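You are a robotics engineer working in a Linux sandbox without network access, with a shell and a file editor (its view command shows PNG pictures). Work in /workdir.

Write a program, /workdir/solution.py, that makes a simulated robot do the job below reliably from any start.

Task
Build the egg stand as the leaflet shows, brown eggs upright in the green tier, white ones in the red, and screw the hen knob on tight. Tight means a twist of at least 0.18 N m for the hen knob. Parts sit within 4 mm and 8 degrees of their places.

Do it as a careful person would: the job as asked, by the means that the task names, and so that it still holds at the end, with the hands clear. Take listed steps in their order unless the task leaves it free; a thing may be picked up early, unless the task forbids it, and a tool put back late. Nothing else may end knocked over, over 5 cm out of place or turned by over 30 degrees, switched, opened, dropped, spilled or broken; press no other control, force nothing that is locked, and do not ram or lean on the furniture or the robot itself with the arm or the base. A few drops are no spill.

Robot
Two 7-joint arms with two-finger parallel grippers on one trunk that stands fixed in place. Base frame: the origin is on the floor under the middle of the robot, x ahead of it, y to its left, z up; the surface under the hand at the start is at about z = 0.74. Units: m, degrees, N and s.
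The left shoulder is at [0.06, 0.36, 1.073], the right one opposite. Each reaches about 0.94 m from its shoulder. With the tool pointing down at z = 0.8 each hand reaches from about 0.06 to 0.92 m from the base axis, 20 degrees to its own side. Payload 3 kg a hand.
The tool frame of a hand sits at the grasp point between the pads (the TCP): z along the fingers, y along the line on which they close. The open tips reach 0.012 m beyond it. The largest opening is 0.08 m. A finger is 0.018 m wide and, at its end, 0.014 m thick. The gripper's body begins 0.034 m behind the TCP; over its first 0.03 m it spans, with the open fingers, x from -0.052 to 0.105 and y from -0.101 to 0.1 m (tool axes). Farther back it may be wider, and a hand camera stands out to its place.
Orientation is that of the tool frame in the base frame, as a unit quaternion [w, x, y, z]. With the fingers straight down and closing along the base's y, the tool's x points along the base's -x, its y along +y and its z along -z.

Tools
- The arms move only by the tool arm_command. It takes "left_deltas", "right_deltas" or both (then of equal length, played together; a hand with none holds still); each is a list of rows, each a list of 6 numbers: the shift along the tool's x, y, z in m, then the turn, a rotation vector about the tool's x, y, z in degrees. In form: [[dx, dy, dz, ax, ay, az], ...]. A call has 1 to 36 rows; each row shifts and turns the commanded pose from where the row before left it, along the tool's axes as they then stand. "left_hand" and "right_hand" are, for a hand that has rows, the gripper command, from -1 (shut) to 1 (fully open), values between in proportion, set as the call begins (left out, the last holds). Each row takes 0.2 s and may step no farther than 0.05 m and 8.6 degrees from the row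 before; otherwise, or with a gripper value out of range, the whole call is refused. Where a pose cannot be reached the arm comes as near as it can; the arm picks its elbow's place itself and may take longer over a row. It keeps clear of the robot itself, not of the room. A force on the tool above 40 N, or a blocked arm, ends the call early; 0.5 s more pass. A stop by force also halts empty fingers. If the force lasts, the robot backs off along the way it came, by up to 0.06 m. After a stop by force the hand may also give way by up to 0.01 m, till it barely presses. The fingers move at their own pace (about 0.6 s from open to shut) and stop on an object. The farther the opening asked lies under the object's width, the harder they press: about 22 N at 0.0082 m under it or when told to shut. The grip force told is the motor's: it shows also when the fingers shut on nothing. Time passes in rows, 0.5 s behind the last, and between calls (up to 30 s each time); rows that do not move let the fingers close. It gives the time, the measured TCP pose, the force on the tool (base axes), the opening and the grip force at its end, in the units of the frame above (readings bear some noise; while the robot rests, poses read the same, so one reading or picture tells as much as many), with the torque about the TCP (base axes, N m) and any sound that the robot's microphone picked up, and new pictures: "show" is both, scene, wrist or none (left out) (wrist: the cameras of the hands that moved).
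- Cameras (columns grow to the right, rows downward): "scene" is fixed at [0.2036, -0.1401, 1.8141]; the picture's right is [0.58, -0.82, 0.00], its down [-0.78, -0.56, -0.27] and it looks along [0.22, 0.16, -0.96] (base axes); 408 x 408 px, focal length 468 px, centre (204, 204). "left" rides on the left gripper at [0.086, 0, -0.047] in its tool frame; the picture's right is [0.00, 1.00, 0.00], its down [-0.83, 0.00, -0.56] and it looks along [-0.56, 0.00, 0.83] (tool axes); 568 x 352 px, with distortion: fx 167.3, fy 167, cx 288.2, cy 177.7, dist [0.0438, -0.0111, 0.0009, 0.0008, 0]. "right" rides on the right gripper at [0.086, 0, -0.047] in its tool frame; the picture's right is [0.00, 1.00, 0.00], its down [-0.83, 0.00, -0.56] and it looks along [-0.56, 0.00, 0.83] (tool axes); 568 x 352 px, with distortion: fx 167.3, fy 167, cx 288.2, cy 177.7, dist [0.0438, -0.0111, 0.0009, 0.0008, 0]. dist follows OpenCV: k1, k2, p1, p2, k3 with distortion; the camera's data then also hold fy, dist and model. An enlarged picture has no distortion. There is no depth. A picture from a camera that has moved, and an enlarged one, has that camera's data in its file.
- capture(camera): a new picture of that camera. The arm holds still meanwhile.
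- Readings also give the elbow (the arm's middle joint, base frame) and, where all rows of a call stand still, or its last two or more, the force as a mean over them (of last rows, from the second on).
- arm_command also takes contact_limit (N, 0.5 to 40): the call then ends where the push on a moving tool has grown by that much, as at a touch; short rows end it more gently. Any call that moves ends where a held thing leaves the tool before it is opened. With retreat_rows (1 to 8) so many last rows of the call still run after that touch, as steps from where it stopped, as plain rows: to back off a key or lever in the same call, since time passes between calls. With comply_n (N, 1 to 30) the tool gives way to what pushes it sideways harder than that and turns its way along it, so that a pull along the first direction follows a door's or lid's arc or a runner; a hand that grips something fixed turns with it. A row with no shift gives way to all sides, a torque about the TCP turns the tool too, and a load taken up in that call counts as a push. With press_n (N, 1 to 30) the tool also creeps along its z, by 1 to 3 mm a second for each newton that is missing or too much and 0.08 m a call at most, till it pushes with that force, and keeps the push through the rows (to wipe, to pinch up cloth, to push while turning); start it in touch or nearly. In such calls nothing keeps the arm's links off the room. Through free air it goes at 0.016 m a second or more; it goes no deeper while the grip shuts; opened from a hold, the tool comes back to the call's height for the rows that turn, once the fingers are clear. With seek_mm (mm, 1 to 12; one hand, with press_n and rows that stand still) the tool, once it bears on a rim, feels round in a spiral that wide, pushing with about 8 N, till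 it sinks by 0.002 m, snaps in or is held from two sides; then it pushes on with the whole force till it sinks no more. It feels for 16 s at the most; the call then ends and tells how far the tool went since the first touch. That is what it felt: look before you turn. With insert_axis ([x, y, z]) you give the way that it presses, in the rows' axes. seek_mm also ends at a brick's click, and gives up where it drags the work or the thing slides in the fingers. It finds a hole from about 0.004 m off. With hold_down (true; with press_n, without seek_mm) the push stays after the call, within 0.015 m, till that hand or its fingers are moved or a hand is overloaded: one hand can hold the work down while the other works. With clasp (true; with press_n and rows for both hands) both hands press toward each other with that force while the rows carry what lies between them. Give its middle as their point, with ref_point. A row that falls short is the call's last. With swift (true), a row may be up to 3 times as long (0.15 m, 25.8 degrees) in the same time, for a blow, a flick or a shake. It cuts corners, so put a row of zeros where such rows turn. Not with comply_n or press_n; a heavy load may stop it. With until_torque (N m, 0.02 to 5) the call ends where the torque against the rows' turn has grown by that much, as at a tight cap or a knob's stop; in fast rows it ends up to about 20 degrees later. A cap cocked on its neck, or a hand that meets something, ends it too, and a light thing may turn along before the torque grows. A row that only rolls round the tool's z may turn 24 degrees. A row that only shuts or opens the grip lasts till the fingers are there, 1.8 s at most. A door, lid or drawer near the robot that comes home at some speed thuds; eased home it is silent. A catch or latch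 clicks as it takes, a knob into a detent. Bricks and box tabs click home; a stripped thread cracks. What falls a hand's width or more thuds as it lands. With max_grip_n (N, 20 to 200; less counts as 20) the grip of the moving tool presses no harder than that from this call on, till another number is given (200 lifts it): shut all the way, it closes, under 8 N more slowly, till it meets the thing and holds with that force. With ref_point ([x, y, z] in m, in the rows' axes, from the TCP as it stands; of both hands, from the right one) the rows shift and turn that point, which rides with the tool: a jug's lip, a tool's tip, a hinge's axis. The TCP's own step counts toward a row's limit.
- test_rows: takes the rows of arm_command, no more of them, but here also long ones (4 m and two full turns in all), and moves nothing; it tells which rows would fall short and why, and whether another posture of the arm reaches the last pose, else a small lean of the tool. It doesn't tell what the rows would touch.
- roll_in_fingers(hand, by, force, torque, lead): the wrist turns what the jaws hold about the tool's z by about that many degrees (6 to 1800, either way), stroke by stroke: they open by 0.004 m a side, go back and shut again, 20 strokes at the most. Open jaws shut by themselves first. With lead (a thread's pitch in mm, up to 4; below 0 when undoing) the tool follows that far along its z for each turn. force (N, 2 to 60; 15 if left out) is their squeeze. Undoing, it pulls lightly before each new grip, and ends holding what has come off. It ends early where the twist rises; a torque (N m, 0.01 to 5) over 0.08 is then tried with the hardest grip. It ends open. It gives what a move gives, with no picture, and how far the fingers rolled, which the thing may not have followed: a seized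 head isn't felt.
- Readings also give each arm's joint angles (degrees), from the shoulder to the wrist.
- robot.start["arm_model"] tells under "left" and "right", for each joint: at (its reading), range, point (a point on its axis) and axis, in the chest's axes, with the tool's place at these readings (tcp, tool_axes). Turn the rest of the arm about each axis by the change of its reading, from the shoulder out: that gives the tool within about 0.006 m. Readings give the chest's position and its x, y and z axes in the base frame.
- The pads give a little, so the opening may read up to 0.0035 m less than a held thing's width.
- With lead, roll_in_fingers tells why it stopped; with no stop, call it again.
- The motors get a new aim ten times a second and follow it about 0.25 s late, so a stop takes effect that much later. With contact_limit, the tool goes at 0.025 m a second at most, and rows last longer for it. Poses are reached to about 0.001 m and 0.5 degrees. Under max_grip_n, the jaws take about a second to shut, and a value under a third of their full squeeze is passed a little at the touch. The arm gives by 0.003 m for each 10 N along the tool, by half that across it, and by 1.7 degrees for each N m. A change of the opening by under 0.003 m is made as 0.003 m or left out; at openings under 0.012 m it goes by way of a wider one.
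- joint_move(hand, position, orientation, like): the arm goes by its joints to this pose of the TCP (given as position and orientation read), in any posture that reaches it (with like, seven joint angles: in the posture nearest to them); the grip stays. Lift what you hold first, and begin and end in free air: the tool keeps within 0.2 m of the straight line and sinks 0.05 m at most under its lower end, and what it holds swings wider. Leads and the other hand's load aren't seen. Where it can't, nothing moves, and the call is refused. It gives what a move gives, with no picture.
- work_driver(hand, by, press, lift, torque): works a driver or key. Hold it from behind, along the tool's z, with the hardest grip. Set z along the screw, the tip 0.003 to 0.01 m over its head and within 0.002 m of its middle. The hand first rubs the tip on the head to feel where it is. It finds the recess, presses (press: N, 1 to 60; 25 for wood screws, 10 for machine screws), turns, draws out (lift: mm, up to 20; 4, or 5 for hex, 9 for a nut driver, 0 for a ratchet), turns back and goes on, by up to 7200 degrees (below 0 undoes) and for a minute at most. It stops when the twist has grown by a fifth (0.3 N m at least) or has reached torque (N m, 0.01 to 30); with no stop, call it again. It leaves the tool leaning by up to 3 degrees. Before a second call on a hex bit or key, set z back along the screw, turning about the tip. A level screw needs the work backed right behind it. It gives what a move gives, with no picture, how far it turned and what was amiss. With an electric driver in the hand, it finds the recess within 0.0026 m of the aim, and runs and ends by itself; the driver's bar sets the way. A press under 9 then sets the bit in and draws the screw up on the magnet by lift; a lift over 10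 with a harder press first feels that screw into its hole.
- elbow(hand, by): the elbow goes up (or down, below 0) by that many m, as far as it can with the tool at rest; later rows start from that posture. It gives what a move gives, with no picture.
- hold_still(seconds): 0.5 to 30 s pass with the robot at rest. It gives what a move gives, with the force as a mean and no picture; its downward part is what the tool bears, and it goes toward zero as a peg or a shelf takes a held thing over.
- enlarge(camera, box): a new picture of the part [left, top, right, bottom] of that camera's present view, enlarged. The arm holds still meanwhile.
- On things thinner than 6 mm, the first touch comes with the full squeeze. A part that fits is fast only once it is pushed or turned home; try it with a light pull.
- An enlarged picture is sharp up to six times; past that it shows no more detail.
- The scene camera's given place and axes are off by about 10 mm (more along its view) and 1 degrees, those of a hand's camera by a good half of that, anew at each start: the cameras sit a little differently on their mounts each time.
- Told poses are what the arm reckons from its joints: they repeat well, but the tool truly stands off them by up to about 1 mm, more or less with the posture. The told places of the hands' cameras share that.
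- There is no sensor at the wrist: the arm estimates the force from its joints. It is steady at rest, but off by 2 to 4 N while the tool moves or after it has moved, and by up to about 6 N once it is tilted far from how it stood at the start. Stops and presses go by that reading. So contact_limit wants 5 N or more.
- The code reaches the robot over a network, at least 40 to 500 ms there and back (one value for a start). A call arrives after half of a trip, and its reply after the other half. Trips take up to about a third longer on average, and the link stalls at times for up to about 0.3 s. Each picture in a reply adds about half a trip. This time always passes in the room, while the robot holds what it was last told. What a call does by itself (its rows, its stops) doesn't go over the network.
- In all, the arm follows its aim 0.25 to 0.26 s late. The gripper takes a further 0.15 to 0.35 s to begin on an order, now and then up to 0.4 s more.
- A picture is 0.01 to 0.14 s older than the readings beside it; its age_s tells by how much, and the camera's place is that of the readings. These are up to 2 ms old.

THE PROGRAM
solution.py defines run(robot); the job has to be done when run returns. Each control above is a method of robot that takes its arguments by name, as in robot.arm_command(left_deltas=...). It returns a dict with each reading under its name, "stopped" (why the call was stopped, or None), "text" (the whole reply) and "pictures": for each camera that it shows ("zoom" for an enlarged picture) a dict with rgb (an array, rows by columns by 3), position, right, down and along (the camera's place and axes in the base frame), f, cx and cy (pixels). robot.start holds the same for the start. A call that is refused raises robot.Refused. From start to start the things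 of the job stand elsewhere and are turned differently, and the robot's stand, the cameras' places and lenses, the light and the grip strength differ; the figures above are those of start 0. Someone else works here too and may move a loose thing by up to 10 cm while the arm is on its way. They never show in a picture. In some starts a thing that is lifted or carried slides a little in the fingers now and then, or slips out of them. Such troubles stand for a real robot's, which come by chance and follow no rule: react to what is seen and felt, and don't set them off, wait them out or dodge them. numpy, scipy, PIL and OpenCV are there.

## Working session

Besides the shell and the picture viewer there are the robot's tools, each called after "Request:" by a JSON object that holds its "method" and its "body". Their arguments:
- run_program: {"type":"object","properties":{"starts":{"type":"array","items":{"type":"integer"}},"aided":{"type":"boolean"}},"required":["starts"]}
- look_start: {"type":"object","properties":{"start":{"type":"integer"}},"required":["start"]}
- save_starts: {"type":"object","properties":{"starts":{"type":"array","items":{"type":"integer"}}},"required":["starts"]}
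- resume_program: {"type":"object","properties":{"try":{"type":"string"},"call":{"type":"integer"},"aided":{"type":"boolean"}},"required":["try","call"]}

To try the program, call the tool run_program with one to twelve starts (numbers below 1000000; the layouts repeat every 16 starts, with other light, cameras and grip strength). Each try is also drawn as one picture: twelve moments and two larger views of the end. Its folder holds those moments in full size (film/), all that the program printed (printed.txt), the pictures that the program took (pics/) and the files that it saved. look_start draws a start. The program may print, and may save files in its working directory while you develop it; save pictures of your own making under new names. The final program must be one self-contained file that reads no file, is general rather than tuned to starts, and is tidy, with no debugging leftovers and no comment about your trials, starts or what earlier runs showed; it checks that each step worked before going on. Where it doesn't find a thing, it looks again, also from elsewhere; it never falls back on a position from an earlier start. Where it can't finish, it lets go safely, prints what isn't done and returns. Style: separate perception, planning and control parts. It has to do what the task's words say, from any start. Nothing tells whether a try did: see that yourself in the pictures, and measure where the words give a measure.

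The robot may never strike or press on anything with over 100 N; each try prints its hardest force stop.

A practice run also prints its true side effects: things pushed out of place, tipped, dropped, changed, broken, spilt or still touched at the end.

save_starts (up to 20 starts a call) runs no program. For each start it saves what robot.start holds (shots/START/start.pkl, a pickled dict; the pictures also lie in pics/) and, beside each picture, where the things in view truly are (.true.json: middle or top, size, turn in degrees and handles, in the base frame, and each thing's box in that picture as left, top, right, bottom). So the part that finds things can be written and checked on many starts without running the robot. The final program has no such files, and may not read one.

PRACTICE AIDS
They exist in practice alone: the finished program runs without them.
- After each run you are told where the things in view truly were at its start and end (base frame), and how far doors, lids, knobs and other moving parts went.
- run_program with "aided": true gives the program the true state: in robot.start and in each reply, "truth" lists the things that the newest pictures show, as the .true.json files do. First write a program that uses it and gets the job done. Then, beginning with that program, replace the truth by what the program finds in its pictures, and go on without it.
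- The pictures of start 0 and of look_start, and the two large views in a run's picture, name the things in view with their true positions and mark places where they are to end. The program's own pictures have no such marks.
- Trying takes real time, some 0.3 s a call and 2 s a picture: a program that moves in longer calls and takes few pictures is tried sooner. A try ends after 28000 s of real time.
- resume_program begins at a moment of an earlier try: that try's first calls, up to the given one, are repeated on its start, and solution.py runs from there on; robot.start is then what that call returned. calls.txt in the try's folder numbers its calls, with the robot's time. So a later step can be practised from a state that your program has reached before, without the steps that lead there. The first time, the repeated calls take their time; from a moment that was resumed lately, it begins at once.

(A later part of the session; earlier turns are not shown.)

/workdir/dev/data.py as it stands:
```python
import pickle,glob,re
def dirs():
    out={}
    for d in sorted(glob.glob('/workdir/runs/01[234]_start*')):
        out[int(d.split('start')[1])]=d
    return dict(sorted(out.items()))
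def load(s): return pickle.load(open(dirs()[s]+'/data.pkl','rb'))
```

```bash
cd /workdir && cat src/30_planning.py | sed -n 261,500p; cat src/40_control.py
```

```text
                return [ends[0], *path[1:-1], ends[1]], last
        return None, None

    # ---- moving parts

    def ease(self, tools, points, relief):
        """What the hand's lean and its nearness to other things cost at each pose."""
        lean = lean_of(tools)
        cost = np.where(lean < STEEPEST_LEAN, (lean / 45) ** 2, np.inf)
        level = np.isfinite(cost)
        cost[level] += relief.crowding(spread(tools[level], points))
        return cost

    def effort(self, hand, tools, cost, relief, stroke=False):
        """The costs of the likelier poses with the arm's strain added; infinite for the rest."""
        chosen = [i for i in np.argsort(cost)[:80] if np.isfinite(cost[i])]
        total, chain = np.full(len(tools), np.inf), self.chains[hand]
        if chosen:
            joints, strain = self.strain(hand, tools[chosen], relief)
            joints[:, 6] += np.radians(STROKE) * chain.roll_sense
            total[chosen] = cost[chosen] + strain + (chain.strain(joints) if stroke else 0)
        return total

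    def transfer(self, thing, goals, prices, relief, choices, stroke=False):
        """The cheapest plan that brings a part into one of the goal poses, all of the same tilt; or None."""
        frames = [upright_frame(part) for part in (thing, upside_down(thing))[:1 + (thing.shape in COLLARS)]]
        at_start, at_goal, best = Relief(thing.points), Relief(thing.moved(goals[0]).points), None
        for grip, frame in product(sorted(choices, key=lambda grip: grip.cost), frames):
            bound = (best.cost - 0.3 if best else np.inf) - grip.cost
            if prices.min() > bound:
                break
            picks, landings = frame @ grip.poses, goals[0] @ grip.poses
            steep = np.maximum(lean_of(picks), lean_of(landings)) < STEEPEST_LEAN
            if not steep.any():
                continue
            picks, poses, open_hand = picks[steep], grip.poses[steep], hand_points(grip.opening)
            points = hand_points(grip.opening, grip.width)
            cost = self.ease(picks, points, relief)
            for tools, part in ((picks, at_start), (landings[steep], at_goal)):
                free = np.flatnonzero(np.isfinite(cost))
                cost[free[part.gap(spread(tools[free], open_hand), 2) < 0]] = np.inf
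            if stroke:
                points = spread(spun(np.eye(4), range(0, STROKE + 1, 30)), points[::2]).reshape(-1, 3)
            for hand in HANDS if cost.min() + prices.min() < bound else ():
                taking = self.effort(hand, picks, cost, relief)
                if taking.min() + prices.min() < bound:
                    pose = poses[np.argmin(taking)]
                    leaving = self.effort(hand, goals @ pose, prices + self.ease(goals @ pose, points, relief), relief, stroke)
                    total, own = grip.cost + taking.min() + leaving.min(), invert(thing.pose) @ frame
                    if total < (best.cost if best else np.inf):
                        goal = goals[np.argmin(leaving)] @ invert(own)
                        best = Plan(hand, thing, own @ pose, grip.width, grip.opening, goal, total)
        return best

    def to_seat(self, thing, seat, relief=None):
        """The plan that takes a part straight to its seat. A part for the post is let go once the post guides it."""
        pose, height = self.scene.seated(seat).pose, seat.pose[2, 3]
        rises = [0] if seat.shape is EGG or height > 0.12 else np.arange(max(0.094, height + MM), 0.122, 0.006) - height
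        goals = np.concatenate([spun(shifted(pose, UP * rise), QUARTERS if seat.shape in TIERS else ALL_ROUND)
                                for rise in rises])
        choices = [HEN_GRIP] if seat.shape is HEN else [grip for grip in GRIPS[seat.shape] if abs(grip.lean) <= 45]
        plan = self.transfer(thing, goals, 40 * (goals[:, 2, 3] - goals[0, 2, 3]), relief or self.relief(thing),
                             choices, seat.shape is HEN)
        return plan and replace(plan, seat=seat, kind="to_seat")

    def room(self, relief, points):
        """How far the points are from the nearest thing that stands higher than the board."""
        bare = relief.heights(3) < self.scene.board.pose[2, 3] + 4 * MM
        return cv2.distanceTransform(bare.astype(np.uint8), cv2.DIST_L2, 5)[relief.cells(points)] * MM

    def free_spots(self, thing, seat, relief, later):
        """Open places on the board, with their prices, from which an upright part could go to its seat."""
        scene = self.scene
        spots = apply(scene.board.pose, Floorplan((-0.124, -0.352), (0.125, 0.353)).at(0)[::4, ::4].reshape(-1, 3))
        room = self.room(relief, spots) - thing.shape.radius
        prices = 15 * np.clip(0.06 - room, 0, None) + 12 * np.clip(0.2 - scene.from_post(spots), 0, None)
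        prices += np.linalg.norm(spots - thing.middle, axis=1)
        prices[(room < 0.008) | (scene.from_post(spots) < 0.11 + thing.shape.radius)] = np.inf
        found = []
        while np.isfinite(prices.min()) and len(found) < 16:
            spot, price = spots[np.argmin(prices)], prices.min()
            prices[np.linalg.norm(spots - spot, axis=1) < 0.045] = np.inf
            onward = self.to_seat(thing.moved(make_pose(spot)), seat, later)
            if onward and onward.cost < AWKWARD - 1:
                found.append((spot, price + 0.5 * onward.cost))
        return found

    def raising(self, shape, lying, upright, relief):
        """For each of the lying poses, what it would cost to bring a part from there into an upright one."""
        grip = max((grip for grip in GRIPS[shape] if grip.lean == RAISING_LEAN[shape]),
                   key=lambda grip: (grip.width, -grip.cost))
        pose = grip.poses[np.argmin(np.abs((lying[0] @ grip.poses)[:, 2, 1]) + lean_of(lying[0] @ grip.poses) / 200)]
        picks, places, points = lying @ pose, upright @ pose, hand_points(grip.opening)
        taking, leaving = self.ease(picks, points, relief), self.ease(places, points, relief)
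        return np.min([self.effort(hand, picks, taking, relief) + self.effort(hand, places, leaving, relief).min()
                       for hand in HANDS], 0)

    def aside(self, thing, seat, choices=None):
        """The plan that sets a part down where it is easy to take: upright, or failing that as it lies."""
        def rests(rotation):
            body = thing.shape.corners @ rotation.T
            offset = make_pose(-body.mean(0) * (1, 1, 0) - UP * body[:, 2].min(), rotation)
            return np.concatenate([spun(make_pose(spot), yaws) @ offset for spot, _ in spots])

        relief, later, yaws = self.relief(thing), self.foreseen(seat).relief(thing), range(0, 360, 30)
        spots, choices = self.free_spots(thing, seat, relief, later), choices or GRIPS[thing.shape]
        if not spots:
            return None
        prices, upright = np.repeat([price for _, price in spots], len(yaws)), rests(np.eye(3))
        onward = np.zeros(len(upright))
        if thing.shape is HEN:
            tools = np.concatenate([upright @ pose for pose in HEN_GRIP.poses])
            onward = self.ease(tools, hand_points(HEN_GRIP.opening), later).reshape(2, -1).min(0)
        plan = None
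        for drop in (0, 4, 8) if thing.shape is SHORT_COLLAR else (0,):
            goals = lifted(upright, upright[0, 2, 3] + drop * MM)
            plan = plan or self.transfer(thing, goals, prices + onward + drop / 2, relief, choices)
        if not plan and thing.shape in RAISING_LEAN and tilt(thing.pose) > 30:
            ways = [rests(rotation) for rotation in lying_rests(thing)]
            upright = upright if thing.shape is HEN else spun(shifted(self.scene.seated(seat).pose, UP * 0.1), yaws)
            prices += 0.5 * self.raising(thing.shape, ways[0], upright, later)
            for lying in ways:
                plan = plan or self.transfer(thing, lying, prices, relief, choices)
        return plan and replace(plan, seat=seat, kind="aside")

    def pinch(self, thing, seat):
        """The plan that sets aside a part at which no proper grip has room."""
        plan = self.aside(thing, seat, pinches(thing))
        return plan and replace(plan, kind="pinch")

    def shove(self, thing, seat):
        """The plan to push a part, with shut fingers, to where it has more room."""
        relief, own, points, best = self.relief(thing), Relief(thing.points), hand_points(0), None
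        ways = np.array([about("z", yaw)[:, 0] for yaw in ALL_ROUND])
        gains = self.room(relief, thing.middle + ways * SHOVE) - self.room(relief, thing.middle)
        for yaw, way, gain in zip(ALL_ROUND, ways, gains):
            track = thing.points + way * np.linspace(0.1, 1, 10)[:, None, None] * SHOVE
            if gain < 8 * MM or relief.gap(track, 0).min() < -3 * MM or np.ptp(self.scene.ground(track[-1])) > MM:
                continue
            behind = ((thing.middle - thing.points) @ way).max() + 0.019
            tools = spun(make_pose(thing.middle - way * behind, tool_down()), yaw + np.array(QUARTERS))
            stroke = np.linspace(0, SHOVE + 0.01, 8)
            for tool in tools:
                swept = apply(tool, points) + way * stroke[:, None, None]
                tool[2, 3] -= min(relief.gap(swept, 3).min(), own.gap(swept[0], 2)) - MM
            bite = thing.points[:, 2].max() - (tools[:, 2, 3] - 12 * MM)
            for hand in HANDS:
                cost = self.effort(hand, tools, np.where(bite > 7 * MM, 3 - 60 * gain - 60 * bite, np.inf), relief)
                if cost.min() < (best.cost if best else np.inf):
                    best = Plan(hand, thing, invert(thing.pose) @ tools[np.argmin(cost)], 0, 0,
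                                shifted(thing.pose, way * (SHOVE + 0.01)), cost.min(), seat, "shove")
        return best

    def tightening(self, seat):
        """The plan for a hand to take the hen on the stud, with a whole stroke of the wrist to spare."""
        hen = seat.thing
        pose = lifted(make_pose(self.scene.seated(seat).pose[:3, 3], about("z", heading(hen.pose))), hen.pose[2, 3])
        relief, tools = self.relief(hen), pose @ HEN_GRIP.poses
        points = spread(spun(np.eye(4), range(0, STROKE + 1, 30)), hand_points(TURNING_OPENING)[::2]).reshape(-1, 3)
        costs = [self.effort(hand, tools, self.ease(tools, points, relief), relief, True) for hand in HANDS]
        hand, side = np.unravel_index(np.argmin(costs), (2, 2))
        plan = Plan(HANDS[hand], hen, HEN_GRIP.poses[side], HEN_GRIP.width, TURNING_OPENING, pose, np.min(costs))
        return plan if np.isfinite(plan.cost) else None

    def next_move(self, thing, seat):
        """The plan that takes a part to its seat, or to a better place on the way there."""
        direct = self.to_seat(thing, seat)
        detour = None if direct and direct.cost < AWKWARD else self.aside(thing, seat)
        return detour if detour and (not direct or detour.cost < direct.cost + 2) else direct

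    # ---- deciding what comes next

    def allotment(self):
        """For each empty seat in turn, a loose part. Those nearest to the post go first, and before them a tipped
        collar, which needs a leaning hand and so the room of a bare stand."""
        scene, allotted = self.scene, {}
        for seat in scene.seats:
            spare = [thing for thing in scene.like(seat) if thing not in allotted.values()]
            if spare and not seat.thing:
                allotted[seat] = min(spare, key=lambda thing: np.linalg.norm(thing.middle - scene.seated(seat).middle)
                                     + 10 * scene.from_post(thing.middle)
                                     - 10 * (thing.shape is SHORT_COLLAR and tilt(thing.pose) > 15))
        return allotted

    def foreseen(self, seat):
        """A planner for the table as it will be when a seat's turn comes."""
        earlier = [other for other in self.scene.seats[:self.scene.seats.index(seat)] if not other.thing]
        allotted = self.allotment()
        return Planner(self.scene, self.chains, [allotted.get(other) for other in earlier],
                       [self.scene.seated(other) for other in earlier])

    def hemmed_in(self, thing, seat):
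        """Whether a part lies so near the post that the growing stand would touch it or bar the way to it."""
        later = self.foreseen(seat)
        wide = [part.points for part in later.added if part.shape in (EGG, *TIERS)]
        if not wide or not 0.08 < self.scene.from_post(thing.middle) < 0.22:
            return False
        tall = thing.points[:, 2].max() > self.scene.board.pose[2, 3] + 0.04
        if Relief(np.concatenate(wide)).gap(thing.points, 22 if tall else 6) < 0:
            return True
        plan = later.next_move(thing, seat)
        return not plan or plan.cost > AWKWARD * (1 if plan.kind == "to_seat" else 1.5)

    def rescue(self, thing, seat):
        """A plan that frees a part which no hand can take: a neighbour is set aside, or the part is pushed."""
        near = sorted(((np.linalg.norm(other.middle - thing.middle), other, place)
                       for place, other in self.allotment().items() if other is not thing), key=lambda entry: entry[0])
        for way in (Planner.aside, Planner.shove, Planner.pinch):
            plan = way(self, thing, seat)
            for apart, other, place in near[:3]:
                if not plan and apart < 0.14 and way(Planner(self.scene, self.chains, [other]), thing, seat):
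                    plan = self.aside(other, place)
            if plan:
                return plan
        return None

    def decide(self, seat):
        """The next plan on the way to filling a seat, or None."""
        allotted = self.allotment()
        for place, thing in allotted.items():
            if thing not in self.in_the_clear and self.hemmed_in(thing, place):
                plan = self.rescue(thing, place)
                if plan:
                    return plan
            else:
                self.in_the_clear.add(thing)
        for thing in sorted(self.scene.like(seat), key=lambda thing: thing is not allotted[seat]):
            plan = self.next_move(thing, seat)
            if plan:
                return plan
        return self.rescue(allotted[seat], seat)

    def anew(self, plan, thing):
        """A plan of the same kind, made for the part as it is seen now."""
        return getattr(self, plan.kind)(thing, plan.seat)


# ======================================================================================
# Control
# ======================================================================================

GIVE = 0.25 * MM  # How far hand and stand yield to each newton.


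class Trouble(Exception):
    """A step did not go as planned; the job looks again and tries anew."""


class Arm:
    """One arm with its gripper and camera. It keeps track of the pose last commanded."""

    def __init__(self, robot, hand):
        self.robot, self.hand = robot, hand
        start = self.reply = robot.start
        chest = make_pose(start["chest position"], np.array(start["chest axes"]).T)
        self.chain = Chain(start["arm_model"][hand], chest)
        self.aim = self.pose
        self.lens = start["pictures"][hand]
        axes = Rotation.from_matrix(np.column_stack([self.lens[name] for name in ("right", "down", "along")]))
        self.camera = Camera(invert(self.pose) @ make_pose(self.lens["position"], axes.as_matrix()))

    def reading(self, name):
        return np.array(self.reply[f"{self.hand}_{name}"])

    @property
    def pose(self):
        w, x, y, z = self.reading("orientation")
        return make_pose(self.reading("position"), Rotation.from_quat([x, y, z, w]).as_matrix())

    @property
    def opening(self):
        return float(self.reading("gripper_width"))

    @property
    def joints(self):
        return np.radians(self.reading("joint angles"))

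    def photograph(self, points=None):
        """A picture from the hand's camera: the whole one, or the part that holds the points, enlarged."""
        if points is None:
            picture = self.robot.capture(camera=self.hand)["pictures"][self.hand]
        else:
            lens, size = self.lens, np.array(self.lens["rgb"].shape[1::-1])
            rays = Sight(self.pose @ self.camera.mount, 1.0).project(points)
            rays *= 1 + lens["dist"][0] * np.minimum((rays ** 2).sum(1, keepdims=True), 2)
            pixels = np.clip(rays * lens["f"] + (lens["cx"], lens["cy"]), 0, size)
            half = size / 2 * np.clip((np.ptp(pixels, axis=0) / size).max(), 0.18, 0.98)
            middle = np.clip((pixels.min(0) + pixels.max(0)) / 2, half, size - half)
            box = [int(value) for value in (*(middle - half), *(middle + half))]
            picture = self.robot.enlarge(camera=self.hand, box=box)["pictures"]["zoom"]
        return View(picture, self.camera, self.pose, self.opening)

    def row_to(self, pose):
        """Moves the aim to a pose. Returns that step as a row, in whole tenths of a millimetre as the robot takes it."""
        step = invert(self.aim) @ pose
        shift, swing = step[:3, 3].round(4), np.degrees(turn_vector(step[:3, :3])).round(2)
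        self.aim = self.aim @ make_pose(shift, turn(np.radians(swing)))
        return [*shift.tolist(), *swing.tolist()]

    def command(self, rows, **options):
        self.reply = self.robot.arm_command(**{f"{self.hand}_deltas": rows}, **options)
        return self.reply["stopped"]

    def move(self, *waypoints, step=0.03, step_degrees=8.0, **options):
        """Goes straight through the waypoints. Returns why it stopped early, or None."""
        poses = [self.aim]
        for waypoint in waypoints:
            if distance(poses[-1], waypoint) > 0.1 * MM or angle_between(poses[-1], waypoint) > 0.1:
                poses += between(poses[-1], waypoint, step, step_degrees)
        for first in range(1, len(poses), 36):
            stopped = self.command([self.row_to(pose) for pose in poses[first:first + 36]], **options)
            if not stopped and "out of reach" in self.reply["text"]:
                stopped = "out of reach"
            if stopped:
                self.aim = self.pose
                return stopped
        return None

    def jump(self, pose, joints, path=()):
        """Goes by the joints to a pose in free air, in the given posture; if that is refused, along the path."""
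        x, y, z, w = map(float, Rotation.from_matrix(pose[:3, :3]).as_quat())
        try:
            self.reply = self.robot.joint_move(hand=self.hand, position=pose[:3, 3].tolist(),
                                               orientation=[w, x, y, z], like=np.degrees(joints).tolist())
        except self.robot.Refused:
            return self.go(*path, pose, step=0.04)
        self.aim = pose
        if self.reply["stopped"] or distance(self.pose, pose) > 5 * MM:
            self.aim = self.pose
            raise Trouble(f"the {self.hand} arm did not arrive: {self.reply['stopped']}")

    def go(self, *waypoints, **options):
        stopped = self.move(*waypoints, **options)
        if stopped:
            raise Trouble(f"the {self.hand} hand was stopped: {stopped}")

    def lower(self, goal, force, slack):
        """Feels its way down to a pose. Returns whether it came within `slack` of it before it bore on something."""
        last = np.inf
        while self.move(goal, step=0.003, contact_limit=force):
            short = self.pose[2, 3] - goal[2, 3]
            if short < slack or short > last - 3 * MM or self.opening < 3 * MM:
                return short < slack
            last = short
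            self.move(shifted(goal, UP * (short + 4 * MM)))
        return True

    def set_opening(self, width):
        """Opens the fingers to a width; with 0, shuts them with the gentlest grip.

        Returns by how much that changed the force and the torque on the hand, which is free of the readings' offsets.
        """
        force, torque = self.reading("wrist_force"), self.reading("ft_torque")
        self.command([[0.0] * 6], max_grip_n=20, **{f"{self.hand}_hand": float(np.clip(width / 0.04 - 1, -1, 1))})
        return self.reading("wrist_force") - force, self.reading("ft_torque") - torque

    def press(self, force, **options):
        self.command([[0.0] * 6] * 8, press_n=force, **options)
        self.aim = at_height(self.aim, self.pose[2, 3] - GIVE * force)

    def screw(self, degrees, step_degrees, **options):
        """Rolls the hand clockwise and sinks with the thread, or the other way. Returns why it stopped early."""
        poses = [self.aim @ make_pose(UP * THREAD_PITCH * angle / 360, about("z", angle))
                 for angle in np.linspace(0, degrees, int(np.ceil(abs(degrees) / step_degrees)) + 1)[1:]]
        return self.move(*poses, step_degrees=step_degrees + 1, **options)
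```

```bash
cd /workdir && cat dev/lib.py dev/snapto.py dev/debug.py; cat dev/pic.py dev/sum.sh
```

```text
import sys,time
sys.path.insert(0,'/workdir/dev')
import glob as _g
for _f in [x.split('/')[-1][:-3] for x in sorted(_g.glob('/workdir/src/[0-3]*.py'))]:
    exec(compile(open(f'/workdir/src/{_f}.py').read(),_f,'exec'))
from data import *
from mont import mont
np.set_printoptions(precision=2,suppress=True,linewidth=170)
NOMINAL=make_pose((0.0856,0,-0.0475),Rotation.from_matrix(np.array([[0,1,0],[-0.8270,0,-0.5622],[-0.5622,0,0.8270]]).T).as_matrix())
def told(p): return make_pose(p['position'],Rotation.from_matrix(np.array([p['right'],p['down'],p['along']]).T).as_matrix())
def views_of(D,mode='cam',mounts=None):
    cams={h:Camera(NOMINAL.copy() if mounts is None else mounts[h].copy()) for h in HANDS}
    for c in cams.values(): c.doubt=8*MM if mounts is None else 1.5*MM
    out=[]
    for e in D['data']:
        if e['tag']=='scene': continue
        tool=told(e['pic'])@invert(NOMINAL) if mode=='cam' else e['tool']
        v=View(e['pic'],cams[e['hand']],tool,e['opening']); v.tag=e['tag']; v.hand=e['hand']; v.target=e.get('target'); out.append(v)
    return cams,out
SH={'egg stand foot':'FOOT','short collar':'SHORT_COLLAR','long collar':'LONG_COLLAR','large egg tier':'GREEN_TIER','small egg tier':'RED_TIER','breakfast egg':'EGG','hen knob':'HEN','egg stand parts board':'BOARD'}
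def true_thing(t):
    sh=globals()[SH[t['name']]]; c=np.array(t['centre']); yaw=t['yaw']
    if sh is BOARD: return Thing(sh,make_pose((c[0],c[1],0.749),about('z',yaw+90)))
    if sh is RED_TIER: yaw+=0
    if sh is GREEN_TIER: yaw+=0
    R=about('z',yaw)
    return Thing(sh,make_pose(c-R@sh.middle,R))
def draw(v,things,others=(),creases=True,k=1,count=400,crop=None):
    im=cv2.resize(v.rgb,None,fx=k,fy=k,interpolation=cv2.INTER_CUBIC).clip(0,255).astype('u1')
    m=cv2.resize(v.clear,None,fx=k,fy=k,interpolation=cv2.INTER_NEAREST); im[m==0]=(im[m==0]*0.7+[0,0,70]).astype('u1')
    allp=[]
    for t in things:
        p,_=v.outline(t,[o for o in (*things,*others) if o is not t],creases,count)
        px=(v.project(apply(t.pose,p))+0.5)*k-0.5; allp.append(px)
        for x,y in np.round(px).astype(int): cv2.rectangle(im,(x,y),(x,y),(0,255,255),-1)
    if crop is not None and len(allp[0]):
        lo=np.maximum(allp[0].min(0)-crop,0).astype(int); hi=(allp[0].max(0)+crop).astype(int); im=im[lo[1]:hi[1],lo[0]:hi[0]]
    return im
import pickle
def setup(s,mode='tool'):
    D=load(s); cal=pickle.load(open(f'/workdir/dev/cal_{mode}.pkl','rb'))[s]
    cams,V=views_of(D,mode,cal['mounts'])
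    return D,cams,V,{n:Thing(globals()[SH[n]],p.copy()) for n,p in cal['poses'].items()}
def all_true(s,D,T):
    hens=pickle.load(open('/workdir/dev/hens.pkl','rb')); th=[]
    for t in D['truth']:
        if t['name'] in T: x=T[t['name']]
        elif t['name']=='hen knob': x=Thing(HEN,hens[s].copy())
        elif t['name'] in SH: x=true_thing(t)
        else: continue
        x.truth=t; th.append(x)
    return th

def nm(sh): return [k for k,v in globals().items() if v is sh and k.isupper()][0]
def compare(things,truth,quiet=False):
    TT=[t for t in truth if t['name'] in SH and 'board' not in t['name']]; used=set(); out=[]
    for b in things:
        n=min(range(len(TT)),key=lambda i:np.linalg.norm(TT[i]['centre']-b.middle)); t=TT[n]; d=np.linalg.norm(t['centre']-b.middle)
        ok=d<0.012 and SH[t['name']]==nm(b.shape); tl=tilt(b.pose); tl=min(tl,180-tl) if 'collar' in t['name'] else tl
        if ok: used.add(n)
        if not ok: out.append(f"FALSE {nm(b.shape)} {b.colour} {b.score:.2f} {b.middle.round(2)} near {t['name']} {d*1000:.0f}")
        elif not quiet or d>0.003 or abs(tl-t['tilt'])>8: out.append(f"{nm(b.shape)}:{b.colour[:1]} {b.score:.2f} d{d*1000:.1f} t{tl:.0f}/{t['tilt']}")
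    return out+[f"MISS {t['name']} {t['centre']} t{t['tilt']}" for i,t in enumerate(TT) if i not in used]
def scene_of(s):
    A={**pickle.load(open('/workdir/dev/scenesa.pkl','rb')),**pickle.load(open('/workdir/dev/scenesb.pkl','rb'))}[s]
    S=Scene.__new__(Scene); S.seats=leaflet_order(); S.board=Thing(BOARD,A['board']); S.foot=Thing(FOOT,A['foot']); S.leaflet=Thing(LEAFLET,A['leaflet']); S.clutter=A['clutter']
    S.cameras=[Camera(m,1.5*MM,b,t) for m,b,t in A['cams']]; S.loose=[Thing(globals()[n],p,c,1) for n,p,c in A['loose']]
    st=pickle.load(open('/workdir/shots/1/start.pkl','rb'))
    chest=make_pose(st["chest position"], np.array(st["chest axes"]).T)
    return S,{h:Chain(st['arm_model'][h],chest) for h in HANDS}
def desc(p): return f"{p.hand[0]} {p.cost:.1f} w{p.width*1000:.0f}/{p.opening*1000:.0f} L{lean_of(p.thing.pose@p.grip):.0f}>{lean_of(p.goal@p.grip):.0f}"
import replay as RP, functools
@functools.lru_cache(2)
def recs(k): return list(RP.records(RP.rundir(k)))
@functools.lru_cache(50)
def snaps(k): return pickle.load(open(RP.rundir(k)+'/snap.pkl','rb'))
def restore(k,e):
    if isinstance(e,tuple): e=[x for x in snaps(k) if (x['n'],x['name'])==e][0]
    th=lambda t:t and Thing(globals()[t[0]],t[1].copy(),t[2],t[3])
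    S=Scene.__new__(Scene); S.seats=leaflet_order(); S.board,S.foot,S.leaflet,S.clutter=th(e['board']),th(e['foot']),th(e['leaflet']),e['clutter']
    S.foot.colour='dark'; S.loose=[th(t) for t in e['loose']]; S.cameras=[Camera(m.copy(),*r) for m,*r in e['cams']]
    for s,t in zip(S.seats,e['seats']): s.thing=th(t)
    def dec(a):
        if a[0]=='view':
            v=View(list(recs(k)[a[1]][2]['pictures'].values())[0],S.cameras[a[2]],a[3],a[4]); v.n=a[1]; return v
        return {'loose':lambda:S.loose[a[1]],'thing':lambda:th(a[1]),'seat':lambda:S.seats[a[1]],'plan':lambda:Floorplan(a[1],a[2]),'list':lambda:[dec(x) for x in a[1]],'raw':lambda:a[1]}[a[0]]()
    return S,[dec(a) for a in e['args']],e
def chains_of(k):
    st=recs(k)[0][2]; chest=make_pose(st["chest position"], np.array(st["chest axes"]).T)
    return {h:Chain(st['arm_model'][h],chest) for h in HANDS}
def err(t,truth):
    T=[x for x in truth or [] if SH.get(x['name'])==nm(t.shape)]
    if not T: return None,None
    x=min(T,key=lambda x:np.linalg.norm(x['centre']-t.middle)); return (t.middle-x['centre'])*1000,x
import sys; sys.path.insert(0,'/workdir/dev')
import snap, replay
k,stop=sys.argv[1],int(sys.argv[2])
orig=replay.replay
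snap.replay=lambda k,patch: orig(k,stop,patch=patch)
snap.snap(k)


# ---------------- development only ----------------
import pickle, time, traceback, zlib, os
np.set_printoptions(precision=1, suppress=True, linewidth=200)
_LOG = open(os.environ.get("REPLAY_LOG", "log.txt"), "w")
_S = {"clock": 0, "n": 0, "truth": None}
_NAMES = {'egg stand foot': FOOT, 'short collar': SHORT_COLLAR, 'long collar': LONG_COLLAR, 'large egg tier': GREEN_TIER,
          'small egg tier': RED_TIER, 'breakfast egg': EGG, 'hen knob': HEN}
def log(*a):
    print(f"[{_S['n']} {_S['clock']:.0f}]", *a, file=_LOG, flush=True)
def _nm(t): return [k for k, v in globals().items() if v is t.shape and k.isupper()][0].lower() + ":" + t.colour[:1]
def _vs(t, pose=None):
    if pose is not None: t = t.moved(pose)
    s = f"{_nm(t)} {(t.middle * 1000).round().astype(int)} t{tilt(t.pose):.1f} s{t.score:.2f}"
    T = [x for x in _S["truth"] or [] if _NAMES.get(x["name"]) is t.shape]
    if T:
        x = min(T, key=lambda x: np.linalg.norm(x["centre"] - t.middle))
        s += f" ERR{(t.middle - x['centre']) * 1000} tt{x['tilt']}"
        if t.shape in (FOOT, *TIERS): s += f" dyaw{(heading(t.pose) - x['yaw'] + 45) % 90 - 45:.1f}"
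    return s
class Recorder:
    def __init__(self, robot):
        self._r, self.start, self.Refused = robot, robot.start, robot.Refused
        self._f = None if "REPLAY_LOG" in os.environ else open("rec.pkl", "wb")
        self._save(("start", {}, robot.start))
    def _save(self, rec):
        if self._f:
            name, kw, r = rec
            if name != "start" and isinstance(r, dict) and r.get("pictures"):
                r = {**r, "pictures": {k: {**p, "rgb": None} for k, p in r["pictures"].items()}}
            pickle.dump(zlib.compress(pickle.dumps((name, kw, r)), 1), self._f); self._f.flush()
    def __getattr__(self, name):
        def call(**kw):
            _S["n"] += 1
            try:
                r = getattr(self._r, name)(**kw)
            except self.Refused as e:
                self._save((name, kw, str(e))); log("  REFUSED", name, e); raise
            self._save((name, kw, r))
            _S["clock"] = r.get("clock", _S["clock"])
            if r.get("truth") and r.get("pictures"): _S["truth"] = r["truth"]
            h = kw.get("hand") or ("left" if "left_deltas" in kw else "right")
            opts = {k: v for k, v in kw.items() if k not in ("left_deltas", "right_deltas", "position", "orientation", "like", "hand", "max_grip_n")}
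            sound = [l for l in r["text"].splitlines() if "sound" in l.lower() or "heard" in l.lower()]
            if f"{h}_position" in r and (opts or r["stopped"] or sound):
                log("     ", name[:4], h[0], " ".join(f"{k}={v:.2g}" if isinstance(v, float) else f"{k}={v}" for k, v in opts.items()), np.array(r[f"{h}_position"]) * 1000,
                    f"w{r[f'{h}_gripper_width'] * 1000:.1f} F{np.array(r[f'{h}_wrist_force'])} Tz{r[f'{h}_ft_torque'][2]:.2f}", ("STOP " + ("touch" if "as much as was asked" in r["stopped"] else r["stopped"].split(":", 1)[-1][:70])) if r["stopped"] else "", *sound)
            return r
        return call
def _wrap(cls, name, before=None, after=None):
    f = getattr(cls, name)
    def g(self, *a, **k):
        if before: before(self, *a, **k)
        t = time.process_time()
        r = f(self, *a, **k)
        _S["dt"] = time.process_time() - t
        if after: after(self, r, *a, **k)
        return r
    setattr(cls, name, g)
def _desc(p):
    return p and f"{p.kind} {p.hand[0]} c{p.cost:.1f} w{p.width*1000:.0f}/{p.opening*1000:.0f} L{lean_of(p.thing.pose@p.grip):.0f}>{lean_of(p.goal@p.grip):.0f} {_nm(p.thing)} {p.thing.middle*1000} t{tilt(p.thing.pose):.0f} -> {p.goal[:3,3]*1000}"
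_wrap(Job, "advance", lambda s, seat: log("=== ADVANCE", seat.name))
_wrap(Job, "search", lambda s: log("search"), lambda s, r: log("missing", s.scene.missing, [f"{_nm(t)} {t.score:.2f}" for t in s.scene.loose if t.score < 0.7]))
_wrap(Job, "survey", None, lambda s, r: log("surveyed", _vs(s.scene.foot), f"yaw{heading(s.scene.foot.pose):.1f} cpu{_S['dt']:.0f}"))
_wrap(Planner, "decide", None, lambda s, r, seat: log(f"decide({_S['dt']:.0f}s)", _desc(r)))
_wrap(Planner, "anew", None, lambda s, r, p, t: log(f"anew({_S['dt']:.0f}s)", _desc(r), "|", _vs(t)))
_wrap(Scene, "confirm", None, lambda s, r, t, *a: log("confirm", r, _vs(t)))
_wrap(Scene, "find_in_hand", None, lambda s, r, load, v: log("in hand", r and f"{'UNSEEN ' * (r is load)}shift{(r.middle - load.middle) * 1000} turn{angle_between(r.pose, load.pose):.1f} " + _vs(r, v.tool @ r.pose)))
_wrap(Scene, "follow_stand", None, lambda s, r, *a, **k: log("stand", r, _vs(s.foot).split("]", 1)[1][5:], *[f"| tier t{tilt(t.pose):.1f} tw{heading(invert(s.foot.pose) @ t.pose):.1f}" for t in s.stack if t.shape in TIERS]))
_wrap(Scene, "find_foot", None, lambda s, r, *a, **k: log("find_foot", _vs(s.foot), f"yaw{heading(s.foot.pose):.1f}"))
_wrap(Scene, "look_for_seated", None, lambda s, r, seat, v: log("seated?", seat.name, r and f"{s.sits(r, seat)} off{(r.middle - s.seated(seat).middle) * 1000} " + _vs(r)))
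_wrap(Job, "tighten", lambda s: log("=== TIGHTEN"), lambda s, r: log("tight", s.tight))
_wrap(Job, "review", lambda s, seat: log("REVIEW", seat.name), lambda s, r, seat: log("reviewed", bool(seat.thing)))
_wrap(Job, "stroke", None, lambda s, r, p: log("stroke", r[0], r[1]))
_wrap(Arm, "set_opening", None, lambda s, r, w: w == TURNING_OPENING and log(f"released twist {-r[1][2]:.2f}"))
_wrap(Job, "recover", lambda s: log("=== RECOVER"))
_init = Trouble.__init__
def _tinit(self, *a):
    log("!!! TROUBLE", *a); _init(self, *a)
Trouble.__init__ = _tinit
MOST_TROUBLES = 8
_run = run
def run(robot):
    t = time.time()
    try:
        _run(Recorder(robot))
    except Exception:
        log(traceback.format_exc()); raise
    finally:
        print(f"calls {_S['n']} clock {_S['clock']:.0f} real {time.time() - t:.0f} cpu {time.process_time():.0f}")
import sys,glob,cv2
sys.path.insert(0,'/workdir/dev')
from mont import mont
def picmap(k):
    d=glob.glob(f'/workdir/runs/{k}*')[0]
    ns=[int(l.split()[0]) for l in open(d+'/calls.txt') if l.split()[-1] in('capture','enlarge')]
    ps=sorted((p for p in glob.glob(d+'/pics/*.png') if '/000_' not in p),key=lambda p:int(p.split('/')[-1].split('_')[0]))
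    return dict(zip(ns,ps))
if __name__=='__main__':
    ims=[];lab=[]
    for a in sys.argv[1:]:
        if '_' in a: M=picmap(a); continue
        n=max(x for x in M if x<=int(a)); ims.append(cv2.imread(M[n])[...,::-1]); lab.append(n)
    mont(ims,'/workdir/dev/a.png',labels=lab,cols=3 if len(ims)>4 else 2)
cd /workdir; for d in runs/$1*; do echo "## $d $(tail -2 $d/printed.txt | tr '\n' ' ' | cut -c1-170)"; grep -E "TROUBLE|REFUSED|Traceback|Error|UNSEEN|REVIEW|\] search|False|STOP [^t]|sound|heard" $d/log.txt | grep -v "torque grew" | bash dev/f.sh ${2:-120} | head -${3:-14}; grep "released" $d/log.txt | tail -1; done
```

```bash
cd /workdir; ls -la runs/023*/snap.pkl; ps aux | grep snapto | head -3; cat dev/snap.py; grep -nE "ADVANCE white|search|missing|TROUBLE|anew|decide" runs/023_start75/log.txt | cut -c1-210 | sed -n '1,3p;18,70p'
```

```text
agent     7916  0.0  0.0   4320  2656 ?        S    11:20   0:00 grep snapto
"""Replays a run with its own program and saves the scene and the arguments at each perception step."""
import sys, pickle, copy, os
sys.path.insert(0,'/workdir/dev')
from replay import *
import numpy as np
def snap(k):
    out=[]
    def patch(G):
        shapes={id(v):n for n,v in G.items() if isinstance(v,G['Shape'])}
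        def th(t): return t and (shapes[id(t.shape)],t.pose.copy(),t.colour,t.score)
        init=G['View'].__init__
        def vinit(self,picture,camera,tool,opening):
            self.n=G['_S']['n']; init(self,picture,camera,tool,opening)
        G['View'].__init__=vinit
        def enc(S,a):
            if isinstance(a,G['View']): return ('view',a.n,S.cameras.index(a.camera),a.tool.copy(),a.opening)
            if isinstance(a,G['Thing']): return ('loose',S.loose.index(a)) if a in S.loose else ('thing',th(a))
            if isinstance(a,G['Seat']): return ('seat',S.seats.index(a))
            if isinstance(a,G['Floorplan']): return ('plan',(a.x[0,0],a.y[0,0]),(a.x[-1,-1]+1e-4,a.y[-1,-1]+1e-4))
            if isinstance(a,(list,tuple)): return ('list',[enc(S,x) for x in a])
            return ('raw',a)
        depth=[0]
        def hook(cls,name):
            f=getattr(cls,name)
            def g(self,*a,**kw):
                S=self if cls is G['Scene'] else self.scene
                if not depth[0]:
                    out.append(dict(n=G['_S']['n'],name=name,args=[enc(S,x) for x in a],kw=kw,truth=G['_S']['truth'],
                      board=th(S.board),foot=th(S.foot),leaflet=th(S.leaflet),clutter=S.clutter,loose=[th(t) for t in S.loose],seats=[th(s.thing) for s in S.seats],
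                      cams=[(c.mount.copy(),c.doubt,c.board_warmth,c.table_warmth) for c in S.cameras]))
                depth[0]+=1
                try: return f(self,*a,**kw)
                finally: depth[0]-=1
            setattr(cls,name,g)
        for n in ('update','confirm','find_in_hand','find_foot','doubts','review','follow_stand'):
            if hasattr(G['Scene'],n): hook(G['Scene'],n)
        hook(G['Planner'],'decide')
    G=replay(k,patch=patch)
    pickle.dump(out,open(rundir(k)+'/snap.pkl','wb'))
    return G
if __name__=='__main__':
    for k in sys.argv[1:]: snap(k)
5:[34 59] search
6:[144 524] missing 2 ['egg:w 0.60']
7:[144 524] decide(10s) to_seat l c1.7 w29/45 L8>8 short_collar:b [509.9 386.3 758.4] t0 -> [731.9 256.1 861.4]
108:[316 890] anew(3s) to_seat l c3.7 w29/45 L45>45 long_collar:b [687.7 508.2 763.9] t90 -> [732.2 256.7 843.4] | long_collar:b [688 508 764] t89.8 s0.82 ERR[-0.3  0.2  0.9] tt90
123:[337 929] decide(0s) to_seat l c1.1 w28/44 L0>0 red_tier:r [534.9 549.8 761.4] t0 -> [731.8 256.6 856.4]
124:[341 934] anew(0s) to_seat l c1.1 w28/44 L0>0 red_tier:r [534.5 550.2 761.4] t0 -> [731.8 256.6 856.4] | red_tier:r [534 550 761] t0.0 s0.86 ERR[-0.5  0.2  0.4] tt0 dyaw0.0
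138:[360 967] === ADVANCE white egg
139:[360 967] decide(2s) aside l c3.0 w42/58 L38>40 egg:w [584.7  80.  778.9] t78 -> [543.4 332.2 749.4]
140:[366 976] === ADVANCE white egg
141:[366 976] decide(1s) aside l c3.1 w42/58 L5>0 egg:w [659.9 113.6 784.1] t85 -> [610.3 514.9 770.6]
142:[370 991] anew(2s) aside l c3.4 w42/58 L54>34 egg:w [654.3 109.9 782.9] t88 -> [623.4 428.2 749.4] | egg:w [654 110 783] t88.2 s0.58 ERR[-0.7 -0.1  1.9] tt0
147:[378 1012] !!! TROUBLE the fingers met something on their way down
152:[386 1023] === ADVANCE white egg
153:[386 1023] decide(2s) aside l c3.4 w42/58 L54>34 egg:w [654.9 110.2 782.9] t88 -> [623.4 428.2 749.4]
154:[390 1031] === ADVANCE white egg
155:[390 1031] decide(0s) to_seat l c0.3 w42/58 L0>0 egg:w [724.9  -2.1 781.7] t0 -> [779.4 281.6 845.4]
156:[394 1047] anew(0s) to_seat l c0.3 w42/58 L1>0 egg:w [725.1  -2.4 781. ] t1 -> [779.4 281.6 845.4] | egg:w [725  -2 781] t0.8 s0.86 ERR[ 0.1 -0.4 -0. ] tt0
169:[418 1085] === ADVANCE white egg
170:[418 1085] decide(1s) to_seat l c1.4 w42/58 L1>0 egg:w [514.7  35.3 781.4] t1 -> [684.5 230.2 845.4]
171:[422 1092] anew(1s) to_seat l c1.4 w42/58 L1>0 egg:w [514.9  35.4 781.3] t1 -> [684.5 230.2 845.4] | egg:w [515  35 781] t0.6 s0.88 ERR[-0.1  0.4  0.3] tt0
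183:[446 1137] === ADVANCE white egg
184:[446 1137] search
185:[518 1413] missing 0 ['egg:w 0.67']
186:[518 1413] decide(0s) to_seat l c0.9 w42/58 L0>0 egg:w [654.8 110.2 781. ] t0 -> [705.4 303.5 845.4]
187:[522 1434] anew(0s) to_seat l c0.9 w42/58 L0>0 egg:w [654.7 110.2 781.2] t0 -> [705.4 303.5 845.4] | egg:w [655 110 781] t0.0 s0.84 ERR[-0.3  0.2  0.2] tt0
201:[542 1471] === ADVANCE white egg
202:[542 1471] decide(3s) aside l c3.7 w42/58 L49>40 egg:w [581.2  71.7 779.7] t89 -> [623.4 428.2 749.4]
203:[548 1482] === ADVANCE white egg
207:[556 1499] search
208:[608 1720] missing 0 ['egg:w 0.66']
209:[608 1720] decide(4s) aside l c3.8 w42/58 L51>40 egg:w [581.   71.7 779.2] t91 -> [623.4 428.2 749.4]
210:[612 1745] === ADVANCE white egg
214:[620 1764] search
215:[674 1999] missing 0 ['egg:w 0.65']
216:[674 1999] decide(3s) aside l c3.8 w42/58 L52>40 egg:w [580.8  71.5 779.2] t92 -> [623.4 428.2 749.4]
217:[678 2024] === ADVANCE white egg
221:[686 2044] search
222:[738 2279] missing 0 ['short_collar:b 0.67', 'egg:w 0.68']
223:[738 2279] decide(3s) aside l c3.7 w42/58 L50>40 egg:w [580.7  71.6 779.9] t90 -> [623.4 428.2 749.4]
224:[742 2302] === ADVANCE white egg
228:[750 2321] search
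229:[804 2567] missing 0 ['egg:w 0.66']
230:[804 2567] decide(3s) aside l c3.7 w42/58 L50>40 egg:w [580.8  71.7 779.2] t90 -> [623.4 428.2 749.4]
231:[808 2589] === ADVANCE white egg
235:[816 2607] search
236:[919 2994] !!! TROUBLE no free way for the left hand
242:[923 3008] === ADVANCE white egg
243:[923 3008] search
244:[971 3185] missing 0 ['egg:w 0.65']
245:[971 3185] decide(0s) to_seat l c0.7 w42/58 L0>0 egg:w [587.7  73.6 785.9] t0 -> [758.1 209.3 845.4]
246:[975 3200] anew(0s) to_seat l c0.7 w42/58 L0>0 egg:w [587.2  73.5 784.7] t0 -> [758.1 209.3 845.4] | egg:w [587  74 785] t0.0 s0.65 ERR[2.2 1.5 3.7] tt4
265:[1005 3241] decide(0s) to_seat l c1.6 w29/45 L8>8 short_collar:b [515.4 450.3 758.4] t0 -> [731.9 256.2 873.4]
266:[1011 3248] anew(0s) to_seat l c1.6 w29/45 L8>8 short_collar:b [515.8 449.9 758.4] t0 -> [731.9 256.2 873.4] | short_collar:b [516 450 758] t0.0 s0.78 ERR[-0.2 -0.1  0.4] tt0
283:[1030 3280] decide(1s) aside r c4.7 w40/56 L28>61 hen:w [509.  224.6 763. ] t89 -> [511.4 281.8 749.4]
284:[1035 3292] anew(1s) aside r c4.7 w40/56 L29>61 hen:w [509.5 223.2 763. ] t90 -> [511.4 281.8 749.4] | hen:w [509 223 763] t89.5 s0.83 ERR[ 0.5 -0.8  1. ] tt89
293:[1049 3316] searchls: cannot access 'runs/023*/snap.pkl': No such file or directory
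```

```bash
cd /workdir && for i in $(seq 1 56); do if ls runs/023_start7[45]/snap.pkl 2>/dev/null | wc -l | grep -q 2; then break; fi; sleep 10; done; ls -la runs/023*/snap.pkl; cat dev/ev_search.py dev/ev_score.py; du -sh runs/* | tail -40 | tr '\n' ' '; ls runs/*/snap.pkl
```

```text
-rw-r--r-- 1 agent agent 682489 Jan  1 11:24 runs/023_start74/snap.pkl
-rw-r--r-- 1 agent agent 847766 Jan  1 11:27 runs/023_start75/snap.pkl
import sys; sys.path.insert(0,'/workdir/dev')
import replay as RP, numpy as np, io, contextlib
import lib
def truth_of(k):
    T=[]
    for name,kw,r in RP.records(RP.rundir(k)):
        for t in (r.get('truth') or []) if isinstance(r,dict) else []:
            if 'centre' in t and not any(t['name']==u['name'] and np.linalg.norm(np.array(t['centre'])-u['centre'])<0.005 for u in T): T.append({**t,'centre':np.array(t['centre'])})
    return T
if __name__=='__main__':
  for k in sys.argv[1:]:
    import snap
    with contextlib.redirect_stdout(io.StringIO()): G=snap.snap(k)
    S=G['JOB'].scene; names={id(v):n for n,v in G.items() if isinstance(v,G['Shape'])}
    th=[lib.Thing(getattr(lib,names[id(t.shape)]),t.pose,t.colour,t.score) for t in S.loose+[S.foot]]
    print(k,G['_S']['n'],open(RP.rundir(k)+'/log.txt').read().split('surveyed')[1].split('\n')[0].split('ERR')[1][:40],lib.compare(th,truth_of(k),True),flush=True)
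from lib import *
import collections
k=sys.argv[1]; step=int(sys.argv[2]); R=collections.defaultdict(list)
for e in [e for e in snaps(k) if e['name']=='update'][::step]:
    S,(V,plan),e=restore(k,e)
    if not V: continue
    for t in S.loose:
        if S.in_sight(t,V):
            S.refit(t,V); d,x=err(t,e['truth']); o=S.around(t.middle,t)
            ok=d is not None and np.linalg.norm(d)<3
            R[nm(t.shape),t.colour,ok].append((agreement(t,V,o),colour_agreement(t,V,o),e['n']))
for key,v in sorted(R.items()):
    v=np.array(v); print(key,len(v),'edge',np.percentile(v[:,0],[0,10,50,100]),'col',np.percentile(v[:,1],[0,10,50]),v[np.argmin(v[:,0]*v[:,1]),2])
31M	runs/013_start20 34M	runs/013_start21 35M	runs/013_start22 34M	runs/013_start23 32M	runs/013_start24 35M	runs/014_start25 35M	runs/014_start26 35M	runs/014_start27 33M	runs/014_start28 34M	runs/014_start29 33M	runs/014_start30 32M	runs/014_start31 74M	runs/015_start0 59M	runs/015_start2 12M	runs/016_start32 12M	runs/016_start35 12M	runs/016_start36 12M	runs/016_start39 12M	runs/016_start42 11M	runs/016_start44 11M	runs/016_start45 11M	runs/016_start46 65M	runs/017_start34 86M	runs/017_start48 199M	runs/018_start33 41M	runs/018_start50 880K	runs/019_start29 44M	runs/020_start52 51M	runs/020_start55 126M	runs/020_start56 64M	runs/020_start61 4.5M	runs/021_start0 32M	runs/022_start64 36M	runs/022_start67 28M	runs/022_start69 28M	runs/022_start70 40M	runs/023_start73 137M	runs/023_start74 107M	runs/023_start75 40M	runs/023_start76 runs/018_start33/snap.pkl
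runs/018_start50/snap.pkl
runs/020_start52/snap.pkl
runs/020_start55/snap.pkl
runs/020_start56/snap.pkl
runs/020_start61/snap.pkl
runs/023_start74/snap.pkl
runs/023_start75/snap.pkl
```

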